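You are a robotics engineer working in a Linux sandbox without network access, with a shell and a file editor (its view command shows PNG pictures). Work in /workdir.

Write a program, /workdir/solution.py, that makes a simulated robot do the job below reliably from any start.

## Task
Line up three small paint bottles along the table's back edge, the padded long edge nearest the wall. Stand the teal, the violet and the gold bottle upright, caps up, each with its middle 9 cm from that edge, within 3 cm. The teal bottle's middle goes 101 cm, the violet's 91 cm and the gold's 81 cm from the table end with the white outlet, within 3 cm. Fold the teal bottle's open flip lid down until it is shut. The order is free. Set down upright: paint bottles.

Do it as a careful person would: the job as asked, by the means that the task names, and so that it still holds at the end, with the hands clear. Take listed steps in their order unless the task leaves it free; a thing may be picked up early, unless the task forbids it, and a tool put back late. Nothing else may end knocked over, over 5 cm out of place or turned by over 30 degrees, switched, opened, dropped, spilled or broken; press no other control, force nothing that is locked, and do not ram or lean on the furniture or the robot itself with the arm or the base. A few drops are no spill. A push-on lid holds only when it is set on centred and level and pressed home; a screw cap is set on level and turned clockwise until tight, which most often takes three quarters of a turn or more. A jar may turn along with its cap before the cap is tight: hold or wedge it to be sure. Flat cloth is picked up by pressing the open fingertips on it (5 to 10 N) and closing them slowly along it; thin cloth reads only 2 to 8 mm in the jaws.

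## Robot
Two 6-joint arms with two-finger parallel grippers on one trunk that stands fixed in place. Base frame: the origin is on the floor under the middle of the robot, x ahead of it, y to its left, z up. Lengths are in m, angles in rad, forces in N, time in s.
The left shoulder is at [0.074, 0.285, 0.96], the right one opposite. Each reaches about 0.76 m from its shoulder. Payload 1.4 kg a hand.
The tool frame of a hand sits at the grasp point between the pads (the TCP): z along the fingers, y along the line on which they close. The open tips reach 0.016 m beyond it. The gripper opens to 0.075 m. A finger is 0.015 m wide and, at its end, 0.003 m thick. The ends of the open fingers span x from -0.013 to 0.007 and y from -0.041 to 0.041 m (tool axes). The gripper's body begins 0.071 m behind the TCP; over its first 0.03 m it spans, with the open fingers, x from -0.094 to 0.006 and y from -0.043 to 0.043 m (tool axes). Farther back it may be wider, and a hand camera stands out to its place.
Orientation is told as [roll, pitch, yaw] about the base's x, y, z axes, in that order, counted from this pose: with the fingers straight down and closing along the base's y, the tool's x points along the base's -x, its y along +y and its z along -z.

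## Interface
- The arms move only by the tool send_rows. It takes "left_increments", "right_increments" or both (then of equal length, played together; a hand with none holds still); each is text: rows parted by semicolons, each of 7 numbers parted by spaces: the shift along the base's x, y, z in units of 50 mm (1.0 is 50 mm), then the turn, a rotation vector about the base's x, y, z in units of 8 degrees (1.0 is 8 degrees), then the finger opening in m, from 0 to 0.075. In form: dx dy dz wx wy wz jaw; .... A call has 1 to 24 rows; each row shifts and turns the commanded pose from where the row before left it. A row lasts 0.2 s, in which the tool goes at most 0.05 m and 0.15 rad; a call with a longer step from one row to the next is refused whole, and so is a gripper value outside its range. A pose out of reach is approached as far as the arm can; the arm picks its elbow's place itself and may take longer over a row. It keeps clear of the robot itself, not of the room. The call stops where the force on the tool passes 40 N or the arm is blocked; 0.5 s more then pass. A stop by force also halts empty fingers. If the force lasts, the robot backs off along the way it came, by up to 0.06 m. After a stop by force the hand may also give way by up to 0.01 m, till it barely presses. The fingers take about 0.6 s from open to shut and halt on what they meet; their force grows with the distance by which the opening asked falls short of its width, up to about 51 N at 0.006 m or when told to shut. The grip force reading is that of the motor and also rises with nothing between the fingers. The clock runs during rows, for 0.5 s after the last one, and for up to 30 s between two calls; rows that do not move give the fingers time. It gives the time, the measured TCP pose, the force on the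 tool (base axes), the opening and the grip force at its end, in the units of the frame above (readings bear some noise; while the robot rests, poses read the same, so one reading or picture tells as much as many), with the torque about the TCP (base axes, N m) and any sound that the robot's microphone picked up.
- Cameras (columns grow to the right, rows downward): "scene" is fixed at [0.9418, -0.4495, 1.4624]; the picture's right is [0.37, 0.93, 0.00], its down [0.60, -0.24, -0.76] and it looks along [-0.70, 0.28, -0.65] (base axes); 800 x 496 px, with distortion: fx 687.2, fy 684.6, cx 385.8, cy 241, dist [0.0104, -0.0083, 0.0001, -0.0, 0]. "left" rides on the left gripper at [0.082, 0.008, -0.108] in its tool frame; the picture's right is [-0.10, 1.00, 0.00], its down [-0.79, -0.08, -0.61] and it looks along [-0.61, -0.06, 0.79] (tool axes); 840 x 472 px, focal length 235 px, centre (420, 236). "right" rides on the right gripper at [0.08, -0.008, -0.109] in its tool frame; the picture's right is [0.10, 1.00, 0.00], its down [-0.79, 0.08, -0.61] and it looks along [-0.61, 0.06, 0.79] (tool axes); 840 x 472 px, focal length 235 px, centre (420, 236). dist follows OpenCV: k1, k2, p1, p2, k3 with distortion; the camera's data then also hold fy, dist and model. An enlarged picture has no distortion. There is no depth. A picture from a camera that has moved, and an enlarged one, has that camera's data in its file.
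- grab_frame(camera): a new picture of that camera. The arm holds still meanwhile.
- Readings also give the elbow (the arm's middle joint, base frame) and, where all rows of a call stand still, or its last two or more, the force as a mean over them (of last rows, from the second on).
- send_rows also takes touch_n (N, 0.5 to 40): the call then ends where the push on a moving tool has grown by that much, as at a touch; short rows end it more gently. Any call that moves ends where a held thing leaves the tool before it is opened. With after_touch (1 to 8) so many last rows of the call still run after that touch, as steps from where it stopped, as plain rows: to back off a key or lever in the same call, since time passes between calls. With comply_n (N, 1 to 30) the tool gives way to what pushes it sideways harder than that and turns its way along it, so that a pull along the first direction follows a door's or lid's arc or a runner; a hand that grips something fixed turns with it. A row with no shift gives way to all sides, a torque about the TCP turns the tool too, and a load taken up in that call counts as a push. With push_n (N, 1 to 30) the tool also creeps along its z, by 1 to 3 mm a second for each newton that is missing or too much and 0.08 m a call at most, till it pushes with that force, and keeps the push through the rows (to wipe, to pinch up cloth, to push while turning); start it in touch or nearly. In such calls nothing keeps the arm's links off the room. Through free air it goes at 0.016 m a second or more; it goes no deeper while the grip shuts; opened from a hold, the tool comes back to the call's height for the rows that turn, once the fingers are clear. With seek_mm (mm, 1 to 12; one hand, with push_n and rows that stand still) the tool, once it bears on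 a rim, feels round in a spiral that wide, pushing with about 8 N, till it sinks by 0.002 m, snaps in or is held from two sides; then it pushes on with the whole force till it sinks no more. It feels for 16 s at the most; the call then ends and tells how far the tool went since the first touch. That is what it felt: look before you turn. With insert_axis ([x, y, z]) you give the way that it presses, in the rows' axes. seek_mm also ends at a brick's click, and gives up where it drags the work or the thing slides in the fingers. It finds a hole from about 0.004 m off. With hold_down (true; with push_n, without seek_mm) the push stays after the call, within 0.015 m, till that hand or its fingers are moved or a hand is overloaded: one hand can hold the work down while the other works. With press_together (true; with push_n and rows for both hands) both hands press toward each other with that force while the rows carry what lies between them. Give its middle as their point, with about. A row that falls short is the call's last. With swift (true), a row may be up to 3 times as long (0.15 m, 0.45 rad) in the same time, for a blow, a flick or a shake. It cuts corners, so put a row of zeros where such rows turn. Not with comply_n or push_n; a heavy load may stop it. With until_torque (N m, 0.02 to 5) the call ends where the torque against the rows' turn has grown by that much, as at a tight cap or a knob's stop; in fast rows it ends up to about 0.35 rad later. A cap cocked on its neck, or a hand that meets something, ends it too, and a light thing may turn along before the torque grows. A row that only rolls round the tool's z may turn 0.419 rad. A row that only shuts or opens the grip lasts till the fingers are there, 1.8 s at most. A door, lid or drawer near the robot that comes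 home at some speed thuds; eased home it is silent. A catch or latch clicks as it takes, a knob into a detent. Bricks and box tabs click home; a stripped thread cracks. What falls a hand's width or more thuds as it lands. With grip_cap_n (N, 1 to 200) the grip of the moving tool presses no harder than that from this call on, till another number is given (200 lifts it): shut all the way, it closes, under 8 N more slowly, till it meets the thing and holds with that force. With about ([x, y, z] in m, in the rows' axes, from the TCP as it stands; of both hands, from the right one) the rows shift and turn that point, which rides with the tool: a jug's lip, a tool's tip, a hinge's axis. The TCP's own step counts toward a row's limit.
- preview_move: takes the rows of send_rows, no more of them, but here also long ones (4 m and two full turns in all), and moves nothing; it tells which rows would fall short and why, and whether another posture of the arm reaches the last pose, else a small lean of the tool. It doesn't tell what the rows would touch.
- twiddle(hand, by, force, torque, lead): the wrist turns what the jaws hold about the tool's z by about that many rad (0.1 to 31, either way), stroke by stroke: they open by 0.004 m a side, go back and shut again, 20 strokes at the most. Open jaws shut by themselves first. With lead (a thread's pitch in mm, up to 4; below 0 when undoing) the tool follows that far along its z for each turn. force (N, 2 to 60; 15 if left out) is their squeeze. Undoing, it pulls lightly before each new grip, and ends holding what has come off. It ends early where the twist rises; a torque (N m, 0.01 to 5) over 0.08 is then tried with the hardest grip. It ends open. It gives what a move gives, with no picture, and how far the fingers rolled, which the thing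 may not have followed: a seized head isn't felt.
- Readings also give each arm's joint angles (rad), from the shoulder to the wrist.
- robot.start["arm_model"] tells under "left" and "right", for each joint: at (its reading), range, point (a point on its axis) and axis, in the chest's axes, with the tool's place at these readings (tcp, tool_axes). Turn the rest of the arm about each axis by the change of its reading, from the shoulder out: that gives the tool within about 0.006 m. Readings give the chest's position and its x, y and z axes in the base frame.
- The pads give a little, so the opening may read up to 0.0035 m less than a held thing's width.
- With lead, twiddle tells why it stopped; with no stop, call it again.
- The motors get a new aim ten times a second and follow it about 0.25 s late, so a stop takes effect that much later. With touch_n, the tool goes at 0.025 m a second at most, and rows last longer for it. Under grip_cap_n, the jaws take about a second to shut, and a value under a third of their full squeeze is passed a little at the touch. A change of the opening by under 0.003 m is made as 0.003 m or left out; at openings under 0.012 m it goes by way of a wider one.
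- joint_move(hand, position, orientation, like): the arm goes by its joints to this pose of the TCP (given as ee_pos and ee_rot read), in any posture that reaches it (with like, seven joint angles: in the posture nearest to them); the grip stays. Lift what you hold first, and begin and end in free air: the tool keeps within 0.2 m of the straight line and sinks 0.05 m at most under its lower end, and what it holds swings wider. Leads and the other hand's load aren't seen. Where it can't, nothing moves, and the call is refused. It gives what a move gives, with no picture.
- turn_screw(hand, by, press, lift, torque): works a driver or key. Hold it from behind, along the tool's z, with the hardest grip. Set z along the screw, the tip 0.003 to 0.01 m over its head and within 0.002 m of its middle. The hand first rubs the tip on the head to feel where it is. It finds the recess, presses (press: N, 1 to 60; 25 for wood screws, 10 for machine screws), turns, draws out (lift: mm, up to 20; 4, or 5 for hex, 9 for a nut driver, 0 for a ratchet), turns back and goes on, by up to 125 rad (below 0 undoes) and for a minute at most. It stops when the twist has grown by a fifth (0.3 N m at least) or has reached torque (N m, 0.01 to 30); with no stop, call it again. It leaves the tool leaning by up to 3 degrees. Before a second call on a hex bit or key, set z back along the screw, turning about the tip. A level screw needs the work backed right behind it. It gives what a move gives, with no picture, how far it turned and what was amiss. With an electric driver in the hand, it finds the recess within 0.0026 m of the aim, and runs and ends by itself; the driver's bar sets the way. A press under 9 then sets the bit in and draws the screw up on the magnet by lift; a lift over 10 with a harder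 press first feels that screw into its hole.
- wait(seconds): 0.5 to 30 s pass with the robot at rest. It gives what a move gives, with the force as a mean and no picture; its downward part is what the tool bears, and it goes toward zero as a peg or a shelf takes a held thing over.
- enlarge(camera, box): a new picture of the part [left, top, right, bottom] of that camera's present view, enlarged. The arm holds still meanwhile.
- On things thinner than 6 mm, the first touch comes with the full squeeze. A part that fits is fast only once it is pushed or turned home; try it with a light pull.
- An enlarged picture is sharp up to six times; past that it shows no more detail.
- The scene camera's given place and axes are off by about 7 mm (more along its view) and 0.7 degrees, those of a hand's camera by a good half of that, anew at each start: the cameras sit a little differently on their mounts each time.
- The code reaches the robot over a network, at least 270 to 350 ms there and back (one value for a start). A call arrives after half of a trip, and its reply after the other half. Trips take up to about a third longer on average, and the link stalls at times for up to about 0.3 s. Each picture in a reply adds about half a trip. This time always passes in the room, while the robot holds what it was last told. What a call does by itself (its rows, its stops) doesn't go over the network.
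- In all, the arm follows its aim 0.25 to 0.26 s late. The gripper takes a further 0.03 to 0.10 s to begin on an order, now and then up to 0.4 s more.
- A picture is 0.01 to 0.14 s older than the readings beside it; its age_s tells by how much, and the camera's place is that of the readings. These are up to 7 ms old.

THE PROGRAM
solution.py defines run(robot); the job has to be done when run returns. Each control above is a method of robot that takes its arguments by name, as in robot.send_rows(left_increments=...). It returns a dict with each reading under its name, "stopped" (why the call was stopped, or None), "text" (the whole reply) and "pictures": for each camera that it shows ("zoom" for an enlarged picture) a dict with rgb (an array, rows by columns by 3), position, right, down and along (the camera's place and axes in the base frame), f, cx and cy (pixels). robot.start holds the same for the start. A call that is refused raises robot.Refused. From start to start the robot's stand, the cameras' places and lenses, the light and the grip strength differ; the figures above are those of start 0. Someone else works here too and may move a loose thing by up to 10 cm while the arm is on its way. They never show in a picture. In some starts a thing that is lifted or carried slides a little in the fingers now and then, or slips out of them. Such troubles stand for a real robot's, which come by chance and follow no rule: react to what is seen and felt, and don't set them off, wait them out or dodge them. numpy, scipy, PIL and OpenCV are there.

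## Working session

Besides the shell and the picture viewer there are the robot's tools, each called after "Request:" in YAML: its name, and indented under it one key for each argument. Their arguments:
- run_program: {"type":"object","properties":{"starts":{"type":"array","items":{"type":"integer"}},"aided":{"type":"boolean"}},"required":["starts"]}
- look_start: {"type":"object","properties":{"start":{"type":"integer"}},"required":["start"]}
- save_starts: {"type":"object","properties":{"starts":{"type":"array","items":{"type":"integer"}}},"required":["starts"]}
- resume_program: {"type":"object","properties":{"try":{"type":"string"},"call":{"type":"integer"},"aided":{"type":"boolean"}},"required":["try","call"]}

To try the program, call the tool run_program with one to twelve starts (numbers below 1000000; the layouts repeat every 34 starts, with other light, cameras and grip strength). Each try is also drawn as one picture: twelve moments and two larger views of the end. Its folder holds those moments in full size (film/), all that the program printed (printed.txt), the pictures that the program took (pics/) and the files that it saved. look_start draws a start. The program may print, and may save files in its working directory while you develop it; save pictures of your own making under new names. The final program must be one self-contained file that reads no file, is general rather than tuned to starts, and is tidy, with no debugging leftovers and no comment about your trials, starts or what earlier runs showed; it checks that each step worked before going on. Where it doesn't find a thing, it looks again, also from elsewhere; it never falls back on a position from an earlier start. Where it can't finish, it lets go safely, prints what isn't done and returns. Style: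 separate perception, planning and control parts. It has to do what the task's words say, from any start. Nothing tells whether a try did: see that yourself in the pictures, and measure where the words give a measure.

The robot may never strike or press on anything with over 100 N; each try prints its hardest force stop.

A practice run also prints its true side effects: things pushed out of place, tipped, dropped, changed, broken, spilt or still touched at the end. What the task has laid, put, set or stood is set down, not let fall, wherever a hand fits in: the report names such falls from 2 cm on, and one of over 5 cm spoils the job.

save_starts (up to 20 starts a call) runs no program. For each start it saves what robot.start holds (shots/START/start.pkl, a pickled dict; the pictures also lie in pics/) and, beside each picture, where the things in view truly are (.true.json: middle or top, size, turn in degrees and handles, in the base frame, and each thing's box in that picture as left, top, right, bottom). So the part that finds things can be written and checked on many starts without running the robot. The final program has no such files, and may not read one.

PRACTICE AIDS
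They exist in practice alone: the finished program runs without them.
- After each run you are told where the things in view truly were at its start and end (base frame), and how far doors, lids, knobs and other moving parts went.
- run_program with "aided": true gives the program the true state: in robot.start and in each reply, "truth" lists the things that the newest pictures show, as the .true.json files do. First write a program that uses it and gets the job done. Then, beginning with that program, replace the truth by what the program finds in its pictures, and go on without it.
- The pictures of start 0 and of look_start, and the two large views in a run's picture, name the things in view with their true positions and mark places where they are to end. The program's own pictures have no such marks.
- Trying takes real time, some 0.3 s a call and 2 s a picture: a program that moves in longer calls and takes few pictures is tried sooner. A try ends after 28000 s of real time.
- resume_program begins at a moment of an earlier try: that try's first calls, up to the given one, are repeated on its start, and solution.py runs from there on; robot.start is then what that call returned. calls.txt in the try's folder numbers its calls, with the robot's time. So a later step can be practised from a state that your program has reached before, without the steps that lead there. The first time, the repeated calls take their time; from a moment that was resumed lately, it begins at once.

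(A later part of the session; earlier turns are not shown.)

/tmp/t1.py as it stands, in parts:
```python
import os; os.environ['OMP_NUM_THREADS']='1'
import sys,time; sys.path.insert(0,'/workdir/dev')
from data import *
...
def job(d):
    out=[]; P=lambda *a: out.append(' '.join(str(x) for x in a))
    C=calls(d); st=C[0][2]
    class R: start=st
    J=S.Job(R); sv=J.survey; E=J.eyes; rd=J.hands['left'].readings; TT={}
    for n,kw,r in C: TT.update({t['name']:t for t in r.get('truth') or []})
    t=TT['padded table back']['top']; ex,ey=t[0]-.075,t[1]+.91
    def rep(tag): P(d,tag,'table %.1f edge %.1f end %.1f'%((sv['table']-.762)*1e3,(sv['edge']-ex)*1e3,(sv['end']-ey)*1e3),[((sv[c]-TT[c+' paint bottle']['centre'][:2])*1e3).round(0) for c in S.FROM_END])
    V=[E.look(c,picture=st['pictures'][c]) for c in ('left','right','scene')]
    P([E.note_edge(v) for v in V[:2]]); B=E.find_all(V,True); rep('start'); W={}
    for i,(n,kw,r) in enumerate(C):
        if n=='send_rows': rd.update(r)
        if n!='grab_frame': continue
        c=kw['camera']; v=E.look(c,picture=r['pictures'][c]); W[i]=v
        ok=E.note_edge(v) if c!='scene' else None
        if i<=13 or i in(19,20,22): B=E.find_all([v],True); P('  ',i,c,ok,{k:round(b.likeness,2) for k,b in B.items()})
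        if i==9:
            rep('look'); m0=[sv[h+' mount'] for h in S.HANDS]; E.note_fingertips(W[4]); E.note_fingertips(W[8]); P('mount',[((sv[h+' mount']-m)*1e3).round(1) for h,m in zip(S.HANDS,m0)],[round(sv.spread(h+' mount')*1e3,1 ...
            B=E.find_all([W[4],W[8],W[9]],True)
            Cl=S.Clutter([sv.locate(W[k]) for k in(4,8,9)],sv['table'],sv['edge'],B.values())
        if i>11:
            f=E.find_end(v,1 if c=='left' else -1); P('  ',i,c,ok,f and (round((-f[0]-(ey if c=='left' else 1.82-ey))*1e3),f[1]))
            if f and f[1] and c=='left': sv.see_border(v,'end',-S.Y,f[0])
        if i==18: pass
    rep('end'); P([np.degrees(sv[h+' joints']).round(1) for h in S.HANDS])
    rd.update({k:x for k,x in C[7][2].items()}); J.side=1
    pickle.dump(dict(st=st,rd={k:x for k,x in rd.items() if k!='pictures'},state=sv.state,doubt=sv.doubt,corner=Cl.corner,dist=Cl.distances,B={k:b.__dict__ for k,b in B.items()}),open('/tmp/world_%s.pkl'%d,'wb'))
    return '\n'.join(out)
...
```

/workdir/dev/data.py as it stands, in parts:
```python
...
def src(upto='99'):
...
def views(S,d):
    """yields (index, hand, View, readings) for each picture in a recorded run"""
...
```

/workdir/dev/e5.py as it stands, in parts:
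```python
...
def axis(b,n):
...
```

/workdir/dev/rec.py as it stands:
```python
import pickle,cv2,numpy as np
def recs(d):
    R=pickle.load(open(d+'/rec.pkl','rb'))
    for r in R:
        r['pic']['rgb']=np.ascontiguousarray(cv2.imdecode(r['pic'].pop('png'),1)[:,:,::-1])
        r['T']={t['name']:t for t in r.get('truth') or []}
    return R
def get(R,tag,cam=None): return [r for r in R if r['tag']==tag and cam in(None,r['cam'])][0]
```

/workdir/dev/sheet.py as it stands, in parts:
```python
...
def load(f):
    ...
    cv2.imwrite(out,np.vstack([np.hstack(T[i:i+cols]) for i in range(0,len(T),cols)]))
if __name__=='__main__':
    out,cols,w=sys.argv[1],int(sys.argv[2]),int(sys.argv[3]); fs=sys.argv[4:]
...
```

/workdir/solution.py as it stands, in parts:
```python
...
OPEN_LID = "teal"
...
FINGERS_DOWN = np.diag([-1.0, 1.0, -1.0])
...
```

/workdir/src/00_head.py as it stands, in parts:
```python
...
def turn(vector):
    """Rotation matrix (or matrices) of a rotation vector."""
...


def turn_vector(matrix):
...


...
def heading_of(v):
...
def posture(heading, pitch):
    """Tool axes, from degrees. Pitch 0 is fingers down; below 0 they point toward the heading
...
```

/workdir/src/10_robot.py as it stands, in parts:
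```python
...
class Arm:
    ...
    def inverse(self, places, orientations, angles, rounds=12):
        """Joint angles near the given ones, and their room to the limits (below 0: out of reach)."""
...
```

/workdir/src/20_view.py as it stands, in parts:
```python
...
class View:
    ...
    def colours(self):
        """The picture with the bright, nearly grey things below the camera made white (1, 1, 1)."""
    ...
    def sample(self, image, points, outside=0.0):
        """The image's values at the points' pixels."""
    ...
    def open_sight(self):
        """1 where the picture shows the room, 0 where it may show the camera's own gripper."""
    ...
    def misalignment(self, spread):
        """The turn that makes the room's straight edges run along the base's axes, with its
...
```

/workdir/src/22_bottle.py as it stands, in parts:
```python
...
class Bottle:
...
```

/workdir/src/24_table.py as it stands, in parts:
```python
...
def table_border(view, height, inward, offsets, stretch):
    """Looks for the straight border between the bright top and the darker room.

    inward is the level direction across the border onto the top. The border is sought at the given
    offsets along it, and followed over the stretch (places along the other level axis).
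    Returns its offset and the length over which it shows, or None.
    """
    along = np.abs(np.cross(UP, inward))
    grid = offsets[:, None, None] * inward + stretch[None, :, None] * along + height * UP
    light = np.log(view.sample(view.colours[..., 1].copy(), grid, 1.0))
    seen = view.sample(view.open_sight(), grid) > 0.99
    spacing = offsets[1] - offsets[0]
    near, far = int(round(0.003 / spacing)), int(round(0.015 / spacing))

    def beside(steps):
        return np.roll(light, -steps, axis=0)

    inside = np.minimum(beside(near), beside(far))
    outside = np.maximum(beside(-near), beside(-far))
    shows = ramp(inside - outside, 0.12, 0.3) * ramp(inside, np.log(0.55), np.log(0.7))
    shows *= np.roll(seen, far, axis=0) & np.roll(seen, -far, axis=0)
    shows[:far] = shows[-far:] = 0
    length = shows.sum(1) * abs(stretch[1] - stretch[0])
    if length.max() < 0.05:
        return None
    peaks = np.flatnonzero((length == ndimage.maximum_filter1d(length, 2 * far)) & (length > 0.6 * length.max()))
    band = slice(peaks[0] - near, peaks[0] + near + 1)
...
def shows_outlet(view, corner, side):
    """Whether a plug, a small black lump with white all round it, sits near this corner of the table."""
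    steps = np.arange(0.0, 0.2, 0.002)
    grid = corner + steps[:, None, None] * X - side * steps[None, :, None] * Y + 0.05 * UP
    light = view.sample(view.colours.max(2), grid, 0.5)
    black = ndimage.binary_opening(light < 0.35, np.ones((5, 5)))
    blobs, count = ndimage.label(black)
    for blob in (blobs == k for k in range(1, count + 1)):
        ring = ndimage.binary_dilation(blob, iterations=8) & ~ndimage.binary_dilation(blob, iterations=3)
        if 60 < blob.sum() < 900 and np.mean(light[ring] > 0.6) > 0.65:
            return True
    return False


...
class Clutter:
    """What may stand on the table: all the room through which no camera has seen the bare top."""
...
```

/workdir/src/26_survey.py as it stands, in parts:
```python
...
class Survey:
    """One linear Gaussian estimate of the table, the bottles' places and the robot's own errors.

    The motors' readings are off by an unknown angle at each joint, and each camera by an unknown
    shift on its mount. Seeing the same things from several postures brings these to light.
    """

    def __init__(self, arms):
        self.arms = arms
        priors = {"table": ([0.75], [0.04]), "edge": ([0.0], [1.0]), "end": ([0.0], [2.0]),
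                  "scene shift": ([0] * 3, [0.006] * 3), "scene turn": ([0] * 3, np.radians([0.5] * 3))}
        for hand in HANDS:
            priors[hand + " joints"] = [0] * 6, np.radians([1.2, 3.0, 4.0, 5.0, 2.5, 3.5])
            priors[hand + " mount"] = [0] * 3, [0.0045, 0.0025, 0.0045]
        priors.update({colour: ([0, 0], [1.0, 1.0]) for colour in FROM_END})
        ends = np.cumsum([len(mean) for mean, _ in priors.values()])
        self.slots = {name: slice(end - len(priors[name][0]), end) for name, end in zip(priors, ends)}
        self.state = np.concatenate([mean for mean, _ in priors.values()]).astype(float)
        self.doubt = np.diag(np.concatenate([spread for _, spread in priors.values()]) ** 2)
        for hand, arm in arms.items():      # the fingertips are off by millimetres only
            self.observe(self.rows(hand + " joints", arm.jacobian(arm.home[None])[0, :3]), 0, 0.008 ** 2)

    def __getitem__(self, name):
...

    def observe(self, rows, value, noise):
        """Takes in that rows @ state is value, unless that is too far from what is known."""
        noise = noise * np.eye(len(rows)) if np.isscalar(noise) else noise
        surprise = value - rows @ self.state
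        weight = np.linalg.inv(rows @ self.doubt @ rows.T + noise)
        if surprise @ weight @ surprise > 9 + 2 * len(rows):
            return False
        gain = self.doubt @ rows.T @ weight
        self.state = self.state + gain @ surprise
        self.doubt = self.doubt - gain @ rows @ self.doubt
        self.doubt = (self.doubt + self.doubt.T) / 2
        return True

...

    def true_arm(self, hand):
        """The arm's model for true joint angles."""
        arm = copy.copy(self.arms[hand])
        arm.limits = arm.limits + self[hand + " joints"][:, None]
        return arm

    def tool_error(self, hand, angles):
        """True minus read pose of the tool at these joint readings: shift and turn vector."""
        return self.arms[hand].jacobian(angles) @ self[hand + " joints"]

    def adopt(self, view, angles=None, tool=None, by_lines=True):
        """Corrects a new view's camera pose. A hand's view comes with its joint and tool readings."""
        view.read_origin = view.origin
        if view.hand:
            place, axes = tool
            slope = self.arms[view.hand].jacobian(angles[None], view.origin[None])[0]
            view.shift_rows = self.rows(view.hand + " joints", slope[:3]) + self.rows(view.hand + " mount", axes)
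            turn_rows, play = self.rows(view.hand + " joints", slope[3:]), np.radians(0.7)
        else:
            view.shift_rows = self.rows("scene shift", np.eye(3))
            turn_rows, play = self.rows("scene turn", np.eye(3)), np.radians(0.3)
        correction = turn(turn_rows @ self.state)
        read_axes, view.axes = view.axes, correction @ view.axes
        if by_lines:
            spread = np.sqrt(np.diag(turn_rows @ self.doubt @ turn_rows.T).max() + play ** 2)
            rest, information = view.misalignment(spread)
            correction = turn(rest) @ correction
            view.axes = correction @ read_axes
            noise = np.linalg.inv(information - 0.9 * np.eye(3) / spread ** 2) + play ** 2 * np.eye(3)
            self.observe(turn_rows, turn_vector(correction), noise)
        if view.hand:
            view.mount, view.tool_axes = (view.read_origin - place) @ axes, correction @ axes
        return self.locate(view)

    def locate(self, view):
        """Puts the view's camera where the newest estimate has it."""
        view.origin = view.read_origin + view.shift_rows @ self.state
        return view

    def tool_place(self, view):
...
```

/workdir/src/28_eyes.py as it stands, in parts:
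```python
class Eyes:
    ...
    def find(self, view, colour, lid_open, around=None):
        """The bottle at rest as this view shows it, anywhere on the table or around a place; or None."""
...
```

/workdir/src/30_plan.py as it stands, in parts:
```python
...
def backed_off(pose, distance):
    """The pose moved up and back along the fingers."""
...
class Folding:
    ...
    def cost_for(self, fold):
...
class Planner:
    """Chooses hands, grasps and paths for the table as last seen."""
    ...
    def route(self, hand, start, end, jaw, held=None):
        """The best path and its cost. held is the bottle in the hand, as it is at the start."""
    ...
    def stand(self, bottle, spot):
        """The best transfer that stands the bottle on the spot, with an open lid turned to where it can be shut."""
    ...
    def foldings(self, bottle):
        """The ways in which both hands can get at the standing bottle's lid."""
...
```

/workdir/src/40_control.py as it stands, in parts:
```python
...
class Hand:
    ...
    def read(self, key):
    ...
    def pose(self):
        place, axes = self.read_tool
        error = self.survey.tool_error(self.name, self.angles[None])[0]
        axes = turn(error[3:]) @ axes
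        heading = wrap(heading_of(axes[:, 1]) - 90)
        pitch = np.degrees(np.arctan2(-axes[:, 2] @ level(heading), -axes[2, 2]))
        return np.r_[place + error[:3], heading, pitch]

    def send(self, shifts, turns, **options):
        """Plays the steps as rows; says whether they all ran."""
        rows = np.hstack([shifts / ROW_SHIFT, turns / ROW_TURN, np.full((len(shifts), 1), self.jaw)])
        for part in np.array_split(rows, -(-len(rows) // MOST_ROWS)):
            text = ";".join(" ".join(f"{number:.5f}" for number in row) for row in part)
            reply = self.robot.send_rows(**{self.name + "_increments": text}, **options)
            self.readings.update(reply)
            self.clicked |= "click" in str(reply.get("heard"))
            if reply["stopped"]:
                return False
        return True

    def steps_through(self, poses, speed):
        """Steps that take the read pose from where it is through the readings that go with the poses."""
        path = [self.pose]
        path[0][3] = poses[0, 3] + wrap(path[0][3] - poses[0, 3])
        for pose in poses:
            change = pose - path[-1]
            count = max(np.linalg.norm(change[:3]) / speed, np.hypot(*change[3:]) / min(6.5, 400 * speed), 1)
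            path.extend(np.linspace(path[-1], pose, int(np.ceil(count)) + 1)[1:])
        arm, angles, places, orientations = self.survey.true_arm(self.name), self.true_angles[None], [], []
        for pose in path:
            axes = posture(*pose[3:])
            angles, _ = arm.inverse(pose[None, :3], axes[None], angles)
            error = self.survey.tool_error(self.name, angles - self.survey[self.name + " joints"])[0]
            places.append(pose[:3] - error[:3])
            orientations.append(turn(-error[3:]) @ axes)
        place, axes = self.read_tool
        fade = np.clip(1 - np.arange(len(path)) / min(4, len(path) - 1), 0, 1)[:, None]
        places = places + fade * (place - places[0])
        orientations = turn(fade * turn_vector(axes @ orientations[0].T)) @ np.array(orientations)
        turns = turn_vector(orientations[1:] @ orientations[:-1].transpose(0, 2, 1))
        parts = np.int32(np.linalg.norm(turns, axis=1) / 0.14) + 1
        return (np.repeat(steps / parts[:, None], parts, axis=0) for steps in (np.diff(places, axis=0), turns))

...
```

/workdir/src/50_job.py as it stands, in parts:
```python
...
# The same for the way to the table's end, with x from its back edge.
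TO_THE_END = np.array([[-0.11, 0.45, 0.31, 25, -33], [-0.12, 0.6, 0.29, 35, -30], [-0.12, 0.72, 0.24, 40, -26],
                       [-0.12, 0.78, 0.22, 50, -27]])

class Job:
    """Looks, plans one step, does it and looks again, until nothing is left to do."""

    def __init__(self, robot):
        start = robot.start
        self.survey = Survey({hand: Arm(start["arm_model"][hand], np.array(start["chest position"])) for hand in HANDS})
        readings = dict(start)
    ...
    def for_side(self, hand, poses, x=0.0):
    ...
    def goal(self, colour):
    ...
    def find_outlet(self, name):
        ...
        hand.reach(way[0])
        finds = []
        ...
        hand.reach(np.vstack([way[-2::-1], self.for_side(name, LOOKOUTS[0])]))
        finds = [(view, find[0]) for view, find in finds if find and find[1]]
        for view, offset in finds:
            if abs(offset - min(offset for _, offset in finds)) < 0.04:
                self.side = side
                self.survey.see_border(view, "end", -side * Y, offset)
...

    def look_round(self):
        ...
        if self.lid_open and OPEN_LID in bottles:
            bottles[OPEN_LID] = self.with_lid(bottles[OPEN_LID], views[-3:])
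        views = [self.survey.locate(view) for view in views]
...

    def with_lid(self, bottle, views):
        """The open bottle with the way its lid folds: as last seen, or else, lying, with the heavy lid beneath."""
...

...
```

```bash
cd /workdir && python - <<'E'
p='src/26_survey.py'; s=open(p).read()
s=s.replace('''    The motors' readings are off by an unknown angle at each joint, and each camera by an unknown
    shift on its mount. Seeing the same things from several postures brings these to light.
    """
''','''    The motors' readings are off by an unknown angle at each joint and by a shift of the whole arm, and each
    camera by a shift on its mount. Seeing the same things from several postures brings these to light.
    """

    PLAY = np.radians(0.7)      # by about so much a wrist joint is off anew in each posture
''')
s=s.replace('''np.radians([1.2, 3.0, 4.0, 5.0, 2.5, 3.5])
            priors[hand + " mount"] = [0] * 3, [0.0045, 0.0025, 0.0045]''','''np.radians([0.5, 0.6, 0.7, 3.5, 2.5, 3.5])
            priors[hand + " shift"] = [0] * 3, [0.03] * 3
            priors[hand + " mount"] = [0] * 3, [0.0035] * 3''')
s=s.replace('''        for hand, arm in arms.items():      # the fingertips are off by millimetres only
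            self.observe(self.rows(hand + " joints", arm.jacobian(arm.home[None])[0, :3]), 0, 0.008 ** 2)
''','''        for hand, arm in arms.items():      # pointing down before the shoulder, the fingertips are off by millimetres only
            angles, _ = arm.inverse(arm.pivots[1:2] + [0.28, 0, -0.06], FINGERS_DOWN[None], arm.home[None], rounds=40)
            self.observe(self.error_rows(hand, arm.jacobian(angles)[0])[:3], 0, 0.003 ** 2)
''')
s=s.replace('''    def observe(self, rows''','''    def error_rows(self, hand, jacobian):
        return self.rows(hand + " joints", jacobian) + self.rows(hand + " shift", np.eye(6, 3))

    def observe(self, rows''')
a=s.index('    def true_arm'); b=s.index('    def locate')
s=s[:a]+'''    def true_arm(self, hand):
        """The arm's model for true joint angles."""
        arm, shift = copy.copy(self.arms[hand]), self[hand + " shift"]
        arm.limits, arm.pivots, arm.tool = arm.limits + self[hand + " joints"][:, None], arm.pivots + shift, arm.tool + shift
        return arm

    def tool_error(self, hand, angles):
        """True minus read pose of the tool at these joint readings: shift and turn vector."""
        return self.error_rows(hand, self.arms[hand].jacobian(angles[None])[0]) @ self.state

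    def adopt(self, view, angles=None, tool=None, by_lines=True):
        """Corrects a new view's camera pose. A hand's view comes with its joint and tool readings."""
        if view.hand:
            place, axes = tool
            jacobian = self.arms[view.hand].jacobian(angles[None], view.origin[None])[0]
            rows = self.error_rows(view.hand, jacobian) + self.rows(view.hand + " mount", np.eye(6, 3) @ axes)
            play = self.PLAY ** 2 * jacobian[:, 3:] @ jacobian[:, 3:].T
        else:
            rows = self.rows("scene shift", np.eye(6, 3)) + self.rows("scene turn", np.eye(6, 3, -3))
            play = np.zeros((6, 6))
        shift, view.shift_rows = np.zeros(3), rows[:3]
        correction = turn(rows[3:] @ self.state)
        read_axes, view.axes = view.axes, correction @ view.axes
        if by_lines:
            noise = play[3:, 3:] + np.radians(0.4) ** 2 * np.eye(3)
            spread = np.sqrt(np.diag(rows[3:] @ self.doubt @ rows[3:].T + noise).max())
            rest, information = view.misalignment(spread)
            correction = turn(rest) @ correction
            view.axes = correction @ read_axes
            noise += np.linalg.inv(information - 0.9 * np.eye(3) / spread ** 2)
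            self.observe(rows[3:], turn_vector(correction), noise)
            lever = play[:3, 3:] @ np.linalg.inv(noise)     # a turn that is the wrist's play shifts the camera too
            shift, view.shift_rows = lever @ turn_vector(correction), rows[:3] - lever @ rows[3:]
        if view.hand:
            view.mount, view.tool_axes = (view.origin - place) @ axes, correction @ axes
        view.read_origin = view.origin + shift
        return self.locate(view)

'''+s[b:]
open(p,'w').write(s)
p='src/40_control.py'; s=open(p).read()
s=s.replace("self.survey.tool_error(self.name, self.angles[None])[0]","self.survey.tool_error(self.name, self.angles)")
s=s.replace('self.survey.tool_error(self.name, angles - self.survey[self.name + " joints"])[0]','self.survey.tool_error(self.name, angles[0] - self.survey[self.name + " joints"])')
open(p,'w').write(s)
E
python /tmp/t1.py | grep -v "gold\|{}" | cut -c1-200
```

```text
[True, True]
012_start0 start table 2.2 edge -2.9 end -860.0 [array([-4., -2.]), array([-3., -1.]), array([-7.,  2.])]
012_start0 look table 1.1 edge -3.0 end -860.0 [array([-4., -1.]), array([-4., -1.]), array([-4., -0.])]
mount [array([-5.8,  1.7, -1.1]), array([-0.8, -1. , -2.4])] [np.float64(1.4), np.float64(1.4)]
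012_start0 tips table 3.3 edge -0.4 end -860.0 [array([-1., -1.]), array([-1., -0.]), array([-1., -0.])]
   13 left True (0, True)
   15 left True (-1, True)
   17 left False (0, True)
   20 right True (-478, False)
   22 right True {'teal': np.float64(0.51)}
   22 right True (1, True)
   24 right True (-311, False)
   26 right True (-306, False)
012_start0 end table 3.5 edge 2.0 end -1.1 [array([44.,  8.]), array([ 2., -1.]), array([ 2., -0.])]
[array([0.3, 0.1, 0.1, 0.4, 0.7, 0.9]), array([-0.5,  0.6, -0.3,  0.7, -3.1,  1.9])]
[True, True]
012_start1 start table -1.8 edge -3.4 end -910.0 [array([-3.,  6.]), array([-1.,  6.]), array([-1.,  5.])]
012_start1 look table -1.4 edge -2.4 end -910.0 [array([-1.,  7.]), array([-0.,  4.]), array([-0.,  4.])]
mount [array([-2.2, -5.6,  0.9]), array([-0.8, -3.3,  0.6])] [np.float64(1.4), np.float64(2.5)]
012_start1 tips table -0.9 edge -1.1 end -910.0 [array([-1.,  3.]), array([1., 1.]), array([0., 1.])]
   13 left True (7, True)
   15 left True (-159, False)
   17 left True (3, True)
   20 right True {'violet': np.float64(0.41), 'teal': np.float64(0.4)}
   20 right True (-2, False)
   22 right True (0, False)
   24 right True (-311, False)
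   26 right True (1, True)
012_start1 end table 0.8 edge 2.2 end 3.7 [array([1., 2.]), array([2., 1.]), array([2., 1.])]
[array([-0.1,  0.1,  0. ,  3.6, -0.1, -2.4]), array([-0.3,  0.3, -0.2,  0.3, -1.5,  6.1])]
[True, True]
012_start5 start table -7.2 edge 1.1 end -910.0 [array([ 2., -2.]), array([3., 0.]), array([ 4., -1.])]
012_start5 look table -4.3 edge 1.1 end -910.0 [array([ 2., -2.]), array([ 3., -3.]), array([ 3., -3.])]
mount [array([-0.1,  0.7, -2.9]), array([ 1.1, -0.2, -2.8])] [np.float64(1.4), np.float64(1.4)]
012_start5 tips table -2.6 edge 0.5 end -910.0 [array([ 2., -2.]), array([ 2., -3.]), array([ 3., -3.])]
   13 left True (-159, False)
   15 left True (0, True)
   17 left True (1, True)
   20 right True {'violet': np.float64(0.38), 'teal': np.float64(0.35)}
   20 right True (5, False)
   22 right True (5, False)
   24 right True (-304, False)
   26 right True (2, True)
012_start5 end table -1.8 edge 2.7 end 0.0 [array([ 3., -1.]), array([ 3., -2.]), array([ 4., -2.])]
[array([ 0. ,  0.1,  0.1,  4.6,  2.1, -2.8]), array([-0.5,  0.5, -0.2, -0.6, -2.6,  2.7])]
[True, True]
012_start12 start table 4.1 edge -1.0 end -860.0 [array([-3., -0.]), array([-3.,  3.]), array([-2.,  2.])]
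012_start12 look table 3.3 edge -1.6 end -860.0 [array([-3.,  0.]), array([-2.,  0.]), array([-2.,  1.])]
mount [array([-1.2, -0.4,  2.4]), array([ 2. , -0.5,  1.7])] [np.float64(1.4), np.float64(2.5)]
012_start12 tips table 1.6 edge -1.8 end -860.0 [array([-3.,  0.]), array([-2.,  0.]), array([-2.,  1.])]
   13 left True (-2, True)
   15 left True (-1, True)
   17 left False (-1, True)
   20 right True {'violet': np.float64(0.44), 'teal': np.float64(0.43)}
   20 right True (-478, False)
   22 right True {'teal': np.float64(0.51)}
   22 right True (-2, True)
   24 right True (-309, False)
   26 right True (-308, False)
012_start12 end table 2.4 edge 1.1 end -1.4 [array([-0., -0.]), array([ 1., -0.]), array([1., 1.])]
[array([ 0.2,  0.2, -0. ,  0.3,  1.5, -3.9]), array([ 0.1,  0.1, -0.1,  0.8, -0.4, -0.1])]
```

```bash
cd /workdir && python - <<'E'
p='src/24_table.py'; s=open(p).read()
s=s.replace("light = np.log(view.sample(view.colours[..., 1].copy(), grid, 1.0))","light = np.log(view.sample(view.colours[..., 1].copy(), grid, 0.01))")
s=s.replace("""        return np.roll(light, -steps, axis=0)
""","""        return light[np.clip(np.arange(len(light)) + steps, 0, len(light) - 1)]
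""")
s=s.replace("outside = np.maximum(beside(-near), beside(-far))","outside = np.max([beside(-steps) for steps in (near, far, 3 * far, 5 * far)], axis=0)")
s=s.replace("""    light = view.sample(view.colours.max(2), grid, 0.5)
""","""    light = view.sample(np.where(view.open_sight() > 0, view.colours.max(2), np.float32(0.5)), grid, 0.5)
""")
open(p,'w').write(s)
p='src/50_job.py'; s=open(p).read()
a=s.index('TO_THE_END = '); b=s.index('class Job')
s=s[:a]+'''TO_THE_END = np.array([[-0.11, 0.45, 0.31, 15, -32], [-0.11, 0.57, 0.29, 15, -30], [-0.11, 0.66, 0.26, 20, -28],
                       [-0.11, 0.73, 0.24, 28, -27]])


'''+s[b:]
open(p,'w').write(s)
E
sed -i 's/if i<=13 or i in(19,20,22)/if i<=9/' /tmp/t1.py; python /tmp/t1.py | grep -v "gold\|{}\|mount\|tips\|look\|^.array" | cut -c1-200
cat > /tmp/p1.py <<'E'
import os; os.environ['OMP_NUM_THREADS']='1'
import sys,time; sys.path.insert(0,'/workdir/dev')
from data import *
S=src('50')
def world(d):
    W=pickle.load(open('/tmp/world_%s.pkl'%d,'rb'))
    class R: start=W['st']
    J=S.Job(R); sv=J.survey; sv.state,sv.doubt=W['state'],W['doubt']; J.hands['left'].readings.update(W['rd']); J.side=1
    Cl=S.Clutter.__new__(S.Clutter); Cl.corner,Cl.distances=W['corner'],W['dist']
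    B={k:S.Bottle(**b) for k,b in W['B'].items()}; B['teal']=S.replace(B['teal'],fold=S.UP)
    J.planner=S.Planner(sv,J.hands,Cl,B); return J
def show(p): return p and '%.1f %s grasp %s release %s'%(p.cost,p.hand,p.grasp,p.release)
if __name__=='__main__':
  for d in('012_start0','012_start5'):
    J=world(d); P=J.planner; sv=J.survey
    for h in S.HANDS:
        L=np.vstack([J.for_side(h,S.LOOKOUTS),J.for_side(h,S.TO_THE_END,sv['edge'])]); a=sv.true_arm(h)
        print(h,J.hands[h].pose,a.inverse(L[:,:3],S.posture(L[:,3],L[:,4]),np.tile(a.home,(len(L),1)),60)[1])
    for c in S.ORDER:
        t=time.time(); p=P.stand(P.bottles[c],J.goal(c)); print(d,c,show(p),'%.1fs'%(time.time()-t))
        if p:
            path,cost=P.route(p.hand,J.hands[p.hand].pose,S.backed_off(p.grasp,S.HOVER),S.OPEN_JAW); print('   to',cost)
            P.bottles[c]=p.outcome
    t=time.time(); F=P.foldings(P.bottles['teal']); fold=P.bottles['teal'].fold; print('fold',S.heading_of(fold),len(F),'%.1fs'%(time.time()-t))
    for f in sorted(F,key=lambda f:f.cost_for(fold))[:4]: print('  ',f.cost,f.cost_for(fold),f.holder,f.hold,f.heading,f.pitch)
E
python /tmp/p1.py
```

```text
[True, True]
012_start0 start table 2.2 edge -2.9 end -860.0 [array([-4., -2.]), array([-3., -1.]), array([-7.,  2.])]
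   13 left True (-1, True)
   15 left True (-1, True)
   17 left False (0, True)
   20 right True None
   22 right True (3, False)
   24 right True (-311, False)
   26 right True (-307, False)
012_start0 end table 2.9 edge 2.3 end -1.2 [array([2., 0.]), array([ 2., -1.]), array([ 2., -1.])]
[True, True]
012_start1 start table -1.8 edge -3.3 end -910.0 [array([-3.,  6.]), array([-1.,  6.]), array([-1.,  5.])]
   13 left True (7, True)
   15 left True (3, False)
   17 left True (4, True)
   20 right True (-4, False)
   22 right True (0, False)
   24 right True (-1, False)
   26 right True (0, False)
012_start1 end table 0.2 edge 2.4 end 4.4 [array([2., 2.]), array([3., 0.]), array([3., 1.])]
[True, True]
012_start5 start table -7.2 edge 1.1 end -910.0 [array([ 2., -2.]), array([3., 0.]), array([ 4., -1.])]
   13 left True (4, True)
   15 left True (0, False)
   17 left True (2, True)
   20 right True (3, False)
   22 right True (5, False)
   24 right True (-306, False)
   26 right True (2, False)
012_start5 end table -1.9 edge 2.9 end 1.8 [array([ 3., -1.]), array([ 3., -2.]), array([ 3., -2.])]
[True, True]
012_start12 start table 4.1 edge -1.0 end -860.0 [array([-3., -0.]), array([-3.,  3.]), array([-2.,  2.])]
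   13 left True (-3, True)
   15 left True (-1, True)
   17 left False (-1, True)
   20 right True None
   22 right True (0, False)
   24 right True None
   26 right True (-308, False)
012_start12 end table 1.8 edge 1.4 end -1.6 [array([-0.,  0.]), array([ 1., -0.]), array([1., 0.])]
left [  0.241   0.277   1.051  -0.148 -25.439] [0.27  0.265 0.174 0.056 0.182 0.276 0.293]
right [  0.283  -0.299   1.079  -0.44  -27.542] [0.278 0.268 0.193 0.064 0.191 0.291 0.316]
012_start0 violet 0.7 right grasp [  0.5    -0.108   0.783   4.09  -40.   ] release [  0.353  -0.053   0.821 -65.     50.   ] 0.9s
   to 0.11554614264047344
012_start0 gold 2.4 right grasp [  0.497   0.094   0.783   1.416 -40.   ] release [  0.35    0.049   0.821 165.     50.   ] 0.8s
   to 0.11554614264047344
012_start0 teal 3.2 right grasp [  0.488  -0.212   0.783   1.562 -40.   ] release [  0.353  -0.154   0.821 -75.     50.   ] 0.7s
   to 0.11554614264047344
fold -75.0 92 0.2s
   0.7701393753388135 1.596585656330549 right [  0.352  -0.151   0.821 -75.     50.   ] -55.0 -70.0
   0.9154678981577912 1.7419141791495267 right [  0.352  -0.151   0.821 -85.     50.   ] -55.0 -70.0
   1.161747268468218 1.9881935494599534 right [  0.352  -0.151   0.821 -95.     50.   ] -55.0 -70.0
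   1.8563137168195019 2.0629252870674355 right [  0.352  -0.151   0.821 -85.     50.   ] -65.0 -70.0
left [  0.248   0.271   1.046  -0.541 -25.77 ] [0.307 0.328 0.184 0.075 0.219 0.316 0.329]
right [  0.283  -0.3     1.077  -0.638 -27.751] [0.277 0.264 0.197 0.068 0.194 0.295 0.321]
012_start5 violet 0.5 left grasp [  0.502  -0.06    0.778   5.455 -40.   ] release [ 0.354  0.004  0.816 65.    50.   ] 0.9s
   to 0.03131639383816367
012_start5 gold 2.7 left grasp [  0.499   0.143   0.778   3.568 -40.   ] release [   0.351    0.101    0.816 -155.      50.   ] 0.4s
   to 0.03131639383816367
012_start5 teal 2.4 right grasp [  0.492  -0.164   0.778   3.191 -40.   ] release [  0.354  -0.1     0.816 -65.     50.   ] 0.6s
   to 0.14568543926041563
fold -65.0 82 0.2s
   0.7553667612455799 0.9619783314935137 right [  0.353  -0.098   0.816 -75.     50.   ] -55.0 -70.0
   0.9154679109636428 1.1220794812115766 right [  0.353  -0.098   0.816 -85.     50.   ] -55.0 -70.0
   0.9453260205752241 1.151937590823158 right [  0.353  -0.098   0.816 -65.     50.   ] -55.0 -70.0
   0.8466665906552394 1.6731128716469748 right [  0.353  -0.098   0.816 -75.     50.   ] -45.0 -70.0
```

```bash
cd /workdir && python - <<'E'
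p='src/50_job.py'; s=open(p).read()
s=s.replace("[[-0.11, 0.45, 0.31, 15, -32], [-0.11, 0.57, 0.29, 15, -30]","[[-0.11, 0.45, 0.29, 15, -34], [-0.11, 0.57, 0.28, 15, -31]")
s=s.replace('''        finds = [(view, find[0]) for view, find in finds if find and find[1]]
        for view, offset in finds:
            if abs(offset - min(offset for _, offset in finds)) < 0.04:
''','''        finds = [(view, *find) for view, find in finds if find]
        outermost = min((offset for _, offset, has_outlet in finds if has_outlet), default=np.inf)
        for view, offset, _ in finds[::-1]:
            if abs(offset - outermost) < 0.025:
''')
s=s.replace("self.with_lid(bottles[OPEN_LID], views[-3:])","self.with_lid(bottles[OPEN_LID])").replace("def with_lid(self, bottle, views):","def with_lid(self, bottle):")
open(p,'w').write(s)
p='src/40_control.py'; s=open(p).read()
s=s.replace('''            reply = self.robot.send_rows(**{self.name + "_increments": text}, **options)
''','''            try:
                reply = self.robot.send_rows(**{self.name + "_increments": text})
            except self.robot.Refused:
                return False
''').replace("def send(self, shifts, turns, **options):","def send(self, shifts, turns):")
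open(p,'w').write(s)
E
cat > dev/trace.py <<'E'


# ---- dev only: tracing ----
import time as _time
def _fmt(x):
    if isinstance(x, Bottle):
        t = REC.truth.get(x.colour + ' paint bottle')
        return '<%s m%s a%s L%.2f%s%s>' % (x.colour, x.middle, x.axis.round(2), x.likeness, '' if x.fold is None else ' fold%s' % x.fold.round(2),
                                         ' err%s tilt%s' % (((x.middle - t['centre']) * 1e3).round(0), t['tilt']) if t else '')
    if isinstance(x, Transfer): return '<T %.1f %s %s %s -> %s>' % (x.cost, x.hand, x.bottle.colour, x.grasp, x.release)
    if isinstance(x, Hand): return x.name
    if isinstance(x, View): return 'view:%s' % x.hand
    if isinstance(x, dict): return ' '.join(_fmt(v) for v in x.values())
    if isinstance(x, (list, tuple)): return '[' + ' '.join(_fmt(v) for v in x[:4]) + ']'
    if isinstance(x, np.ndarray) and x.ndim > 1: return '..%s' % x[-1]
    if isinstance(x, float): return '%.4f' % x
    return str(x)
def _trace(cls, name, args=True, more=None):
    f = getattr(cls, name)
    def g(self, *a, **k):
        n, t = REC.n, _time.process_time()
        try: r = f(self, *a, **k)
        except Trouble as e: print('#%d-%d %s TROUBLE %s' % (n, REC.n, name, e)); raise
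        print('#%d-%d %s(%s) -> %s %s [%.1fs]' % (n, REC.n, name, ' '.join(_fmt(x) for x in a) if args is True else args(a) if args else '', _fmt(r), more(self) if more else '', _time.process_time() - t))
        return r
    setattr(cls, name, g)
_hand = lambda h: '%s at %s w%.4f' % (h.name, h.pose, h.read('grip_width'))
for _n in ('sight', 'sight_held', 'sight_from_side'): _trace(Eyes, _n, lambda a: a[0])
_trace(Eyes, 'find_all', False); _trace(Eyes, 'find_end')
_trace(Planner, 'stand', lambda a: a[0].colour); _trace(Planner, 'fetch', lambda a: a[0].colour)
for _n in ('move', 'set_jaw', 'lower', 'press'): _trace(Hand, _n, lambda a: _fmt(a[0]), _hand)
_trace(Job, 'measure_table', False, lambda j: 'table %.4f edge %.4f end %.4f' % tuple(j.survey[k] for k in ('table', 'edge', 'end')))
_trace(Job, 'shut_lid', lambda a: str(a[1])); _trace(Job, 'do', False, lambda j: 'table %.4f edge %.4f end %.4f clock %.0f' % (*(j.survey[k] for k in ('table', 'edge', 'end')), j.hands['left'].readings['clock']))
E
cat > dev/build.sh <<'E'
cd /workdir; cat src/*.py dev/hook.py dev/trace.py > solution.py; python -m pyflakes solution.py 2>/dev/null; python -c "import ast;ast.parse(open('solution.py').read())"
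E
sh dev/build.sh
```

```text
(no output)
```

Request:
run_program:
  starts: [0,5]
  aided: true

```text
start 0: the program ran to its end; ended at 631 s after 290 calls; force stops 0; side effects: none; picture: runs/013_start0/film.png
truly, at the start (base frame, m): teal paint bottle middle [0.497, -0.211, 0.779], turned 92.0 degrees; padded table back top [0.335, -0.05, 0.762], turned 90.0 degrees; teal bottle lid middle [0.432, -0.213, 0.765], turned to 87.5 degrees (shut 0.0, open 150.0); violet paint bottle middle [0.508, -0.107, 0.778], turned 94.0 degrees; gold paint bottle middle [0.505, 0.095, 0.778], turned 92.0 degrees; spray trigger middle [0.345, -0.614, 0.938], turned to -0.0 degrees (shut 0.0, open 20.0); water spray bottle middle [0.345, -0.583, 0.874], turned 90.0 degrees; gold bottle lid middle [0.451, 0.093, 0.778], turned to 0.0 degrees (shut 0.0, open 150.0); gold bottle cap middle [0.461, 0.093, 0.778], turned 92.0 degrees; berry bottle lid middle [0.4, 0.25, 0.863], turned to -0.0 degrees (shut 0.0, open 150.0); berry bottle cap middle [0.4, 0.25, 0.853], turned 90.0 degrees; violet bottle lid middle [0.455, -0.111, 0.778], turned to 0.0 degrees (shut 0.0, open 150.0); berry paint bottle middle [0.4, 0.25, 0.81], turned 90.0 degrees; violet bottle cap middle [0.465, -0.11, 0.778], turned 94.0 degrees; sponge middle [0.365, -0.71, 0.778]; copper jar cap middle [0.5, -0.38, 0.856], turned 90.0 degrees
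truly, at the end (base frame, m): teal paint bottle middle [0.354, -0.147, 0.81], turned 13.0 degrees; padded table back top [0.335, -0.05, 0.762], turned 90.0 degrees; teal bottle lid middle [0.35, -0.132, 0.875], turned to 87.5 degrees (shut 0.0, open 150.0); violet paint bottle middle [0.356, -0.05, 0.81], turned 23.0 degrees; gold paint bottle middle [0.353, 0.052, 0.81], turned -64.0 degrees; teal bottle cap middle [0.354, -0.147, 0.853], turned 13.0 degrees; berry bottle lid middle [0.4, 0.25, 0.863], turned to -0.0 degrees (shut 0.0, open 150.0); berry bottle cap middle [0.4, 0.25, 0.853], turned 90.0 degrees; clean stir stick middle [0.343, 0.377, 0.839], turned 21.0 degrees; clean stir stick middle [0.311, 0.404, 0.839], turned -99.0 degrees; berry paint bottle middle [0.4, 0.25, 0.81], turned 90.0 degrees; gold bottle lid middle [0.353, 0.052, 0.863], turned to -0.0 degrees (shut 0.0, open 150.0); violet bottle lid middle [0.356, -0.051, 0.863], turned to -0.0 degrees (shut 0.0, open 150.0); clean stir stick middle [0.351, 0.419, 0.839], turned 138.0 degrees; gold bottle cap middle [0.353, 0.052, 0.853], turned -64.0 degrees; violet bottle cap middle [0.356, -0.05, 0.853], turned 23.0 degrees
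truly, parts that move: teal bottle lid turns from 0 (shut) to 150 (open) degrees: 87.5 at the start, 87.5 to 87.5 on the way, 87.5 at the end; spray trigger turns from 0 (shut) to 20 (open) degrees: -0 at the start, -0 to -0 on the way, -0 at the end; gold bottle lid turns from 0 (shut) to 150 (open) degrees: 0 at the start, 0 to 0 on the way, -0 at the end; berry bottle lid turns from 0 (shut) to 150 (open) degrees: -0 at the start, -0 to -0 on the way, -0 at the end; violet bottle lid turns from 0 (shut) to 150 (open) degrees: 0 at the start, 0 to 0 on the way, -0 at the end; medium pump slides from 0 (shut) to 18 (open) mm: -0 at the start, -0 to -0 on the way, -0 at the end

start 5: the program ran to its end; ended at 524 s after 250 calls; force stops 0; side effects: none; picture: runs/013_start5/film.png
truly, at the start (base frame, m): teal paint bottle middle [0.497, -0.161, 0.779], turned 92.0 degrees; padded table back top [0.335, 0.0, 0.762], turned 90.0 degrees; teal bottle lid middle [0.432, -0.163, 0.765], turned to 87.5 degrees (shut 0.0, open 150.0); violet paint bottle middle [0.508, -0.057, 0.778], turned 94.0 degrees; gold paint bottle middle [0.505, 0.145, 0.778], turned 92.0 degrees; water spray bottle middle [0.345, -0.533, 0.874], turned 90.0 degrees; berry bottle lid middle [0.4, 0.3, 0.863], turned to -0.0 degrees (shut 0.0, open 150.0); berry bottle cap middle [0.4, 0.3, 0.853], turned 90.0 degrees; gold bottle lid middle [0.451, 0.143, 0.778], turned to 0.0 degrees (shut 0.0, open 150.0); sponge middle [0.365, -0.66, 0.778]; gold bottle cap middle [0.461, 0.143, 0.778], turned 92.0 degrees; berry paint bottle middle [0.4, 0.3, 0.81], turned 90.0 degrees; copper jar cap middle [0.5, -0.33, 0.856], turned 90.0 degrees; violet bottle lid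 middle [0.455, -0.061, 0.778], turned to 0.0 degrees (shut 0.0, open 150.0); violet bottle cap middle [0.465, -0.06, 0.778], turned 94.0 degrees; copper paint jar middle [0.5, -0.33, 0.811], turned 90.0 degrees
truly, at the end (base frame, m): teal paint bottle middle [0.358, -0.095, 0.81], turned 28.0 degrees; padded table back top [0.335, 0.0, 0.762], turned 90.0 degrees; teal bottle lid middle [0.351, -0.081, 0.875], turned to 87.5 degrees (shut 0.0, open 150.0); violet paint bottle middle [0.355, 0.003, 0.81], turned 144.0 degrees; gold paint bottle middle [0.357, 0.105, 0.81], turned -65.0 degrees; berry bottle lid middle [0.4, 0.3, 0.863], turned to -0.0 degrees (shut 0.0, open 150.0); berry bottle cap middle [0.4, 0.3, 0.853], turned 90.0 degrees; gold bottle lid middle [0.357, 0.104, 0.863], turned to -0.0 degrees (shut 0.0, open 150.0); gold bottle cap middle [0.357, 0.105, 0.853], turned -65.0 degrees; teal bottle cap middle [0.358, -0.095, 0.853], turned 28.0 degrees; berry paint bottle middle [0.4, 0.3, 0.81], turned 90.0 degrees; clean stir stick middle [0.343, 0.427, 0.839], turned 21.0 degrees; clean stir stick middle [0.311, 0.454, 0.839], turned -99.0 degrees; clean stir stick middle [0.351, 0.469, 0.839], turned 138.0 degrees; copper jar cap middle [0.5, -0.33, 0.856], turned 90.0 degrees; violet bottle lid middle [0.355, 0.003, 0.863], turned to -0.0 degrees (shut 0.0, open 150.0)
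truly, parts that move: teal bottle lid turns from 0 (shut) to 150 (open) degrees: 87.5 at the start, 87.4 to 87.5 on the way, 87.5 at the end; berry bottle lid turns from 0 (shut) to 150 (open) degrees: -0 at the start, -0 to -0 on the way, -0 at the end; gold bottle lid turns from 0 (shut) to 150 (open) degrees: 0 at the start, 0 to 0 on the way, -0 at the end; violet bottle lid turns from 0 (shut) to 150 (open) degrees: 0 at the start, 0 to 0 on the way, -0 at the end; spray trigger turns from 0 (shut) to 20 (open) degrees: -0 at the start, -0 to -0 on the way, -0 at the end; medium pump slides from 0 (shut) to 18 (open) mm: -0 at the start, -0 to -0 on the way, -0 at the end
```

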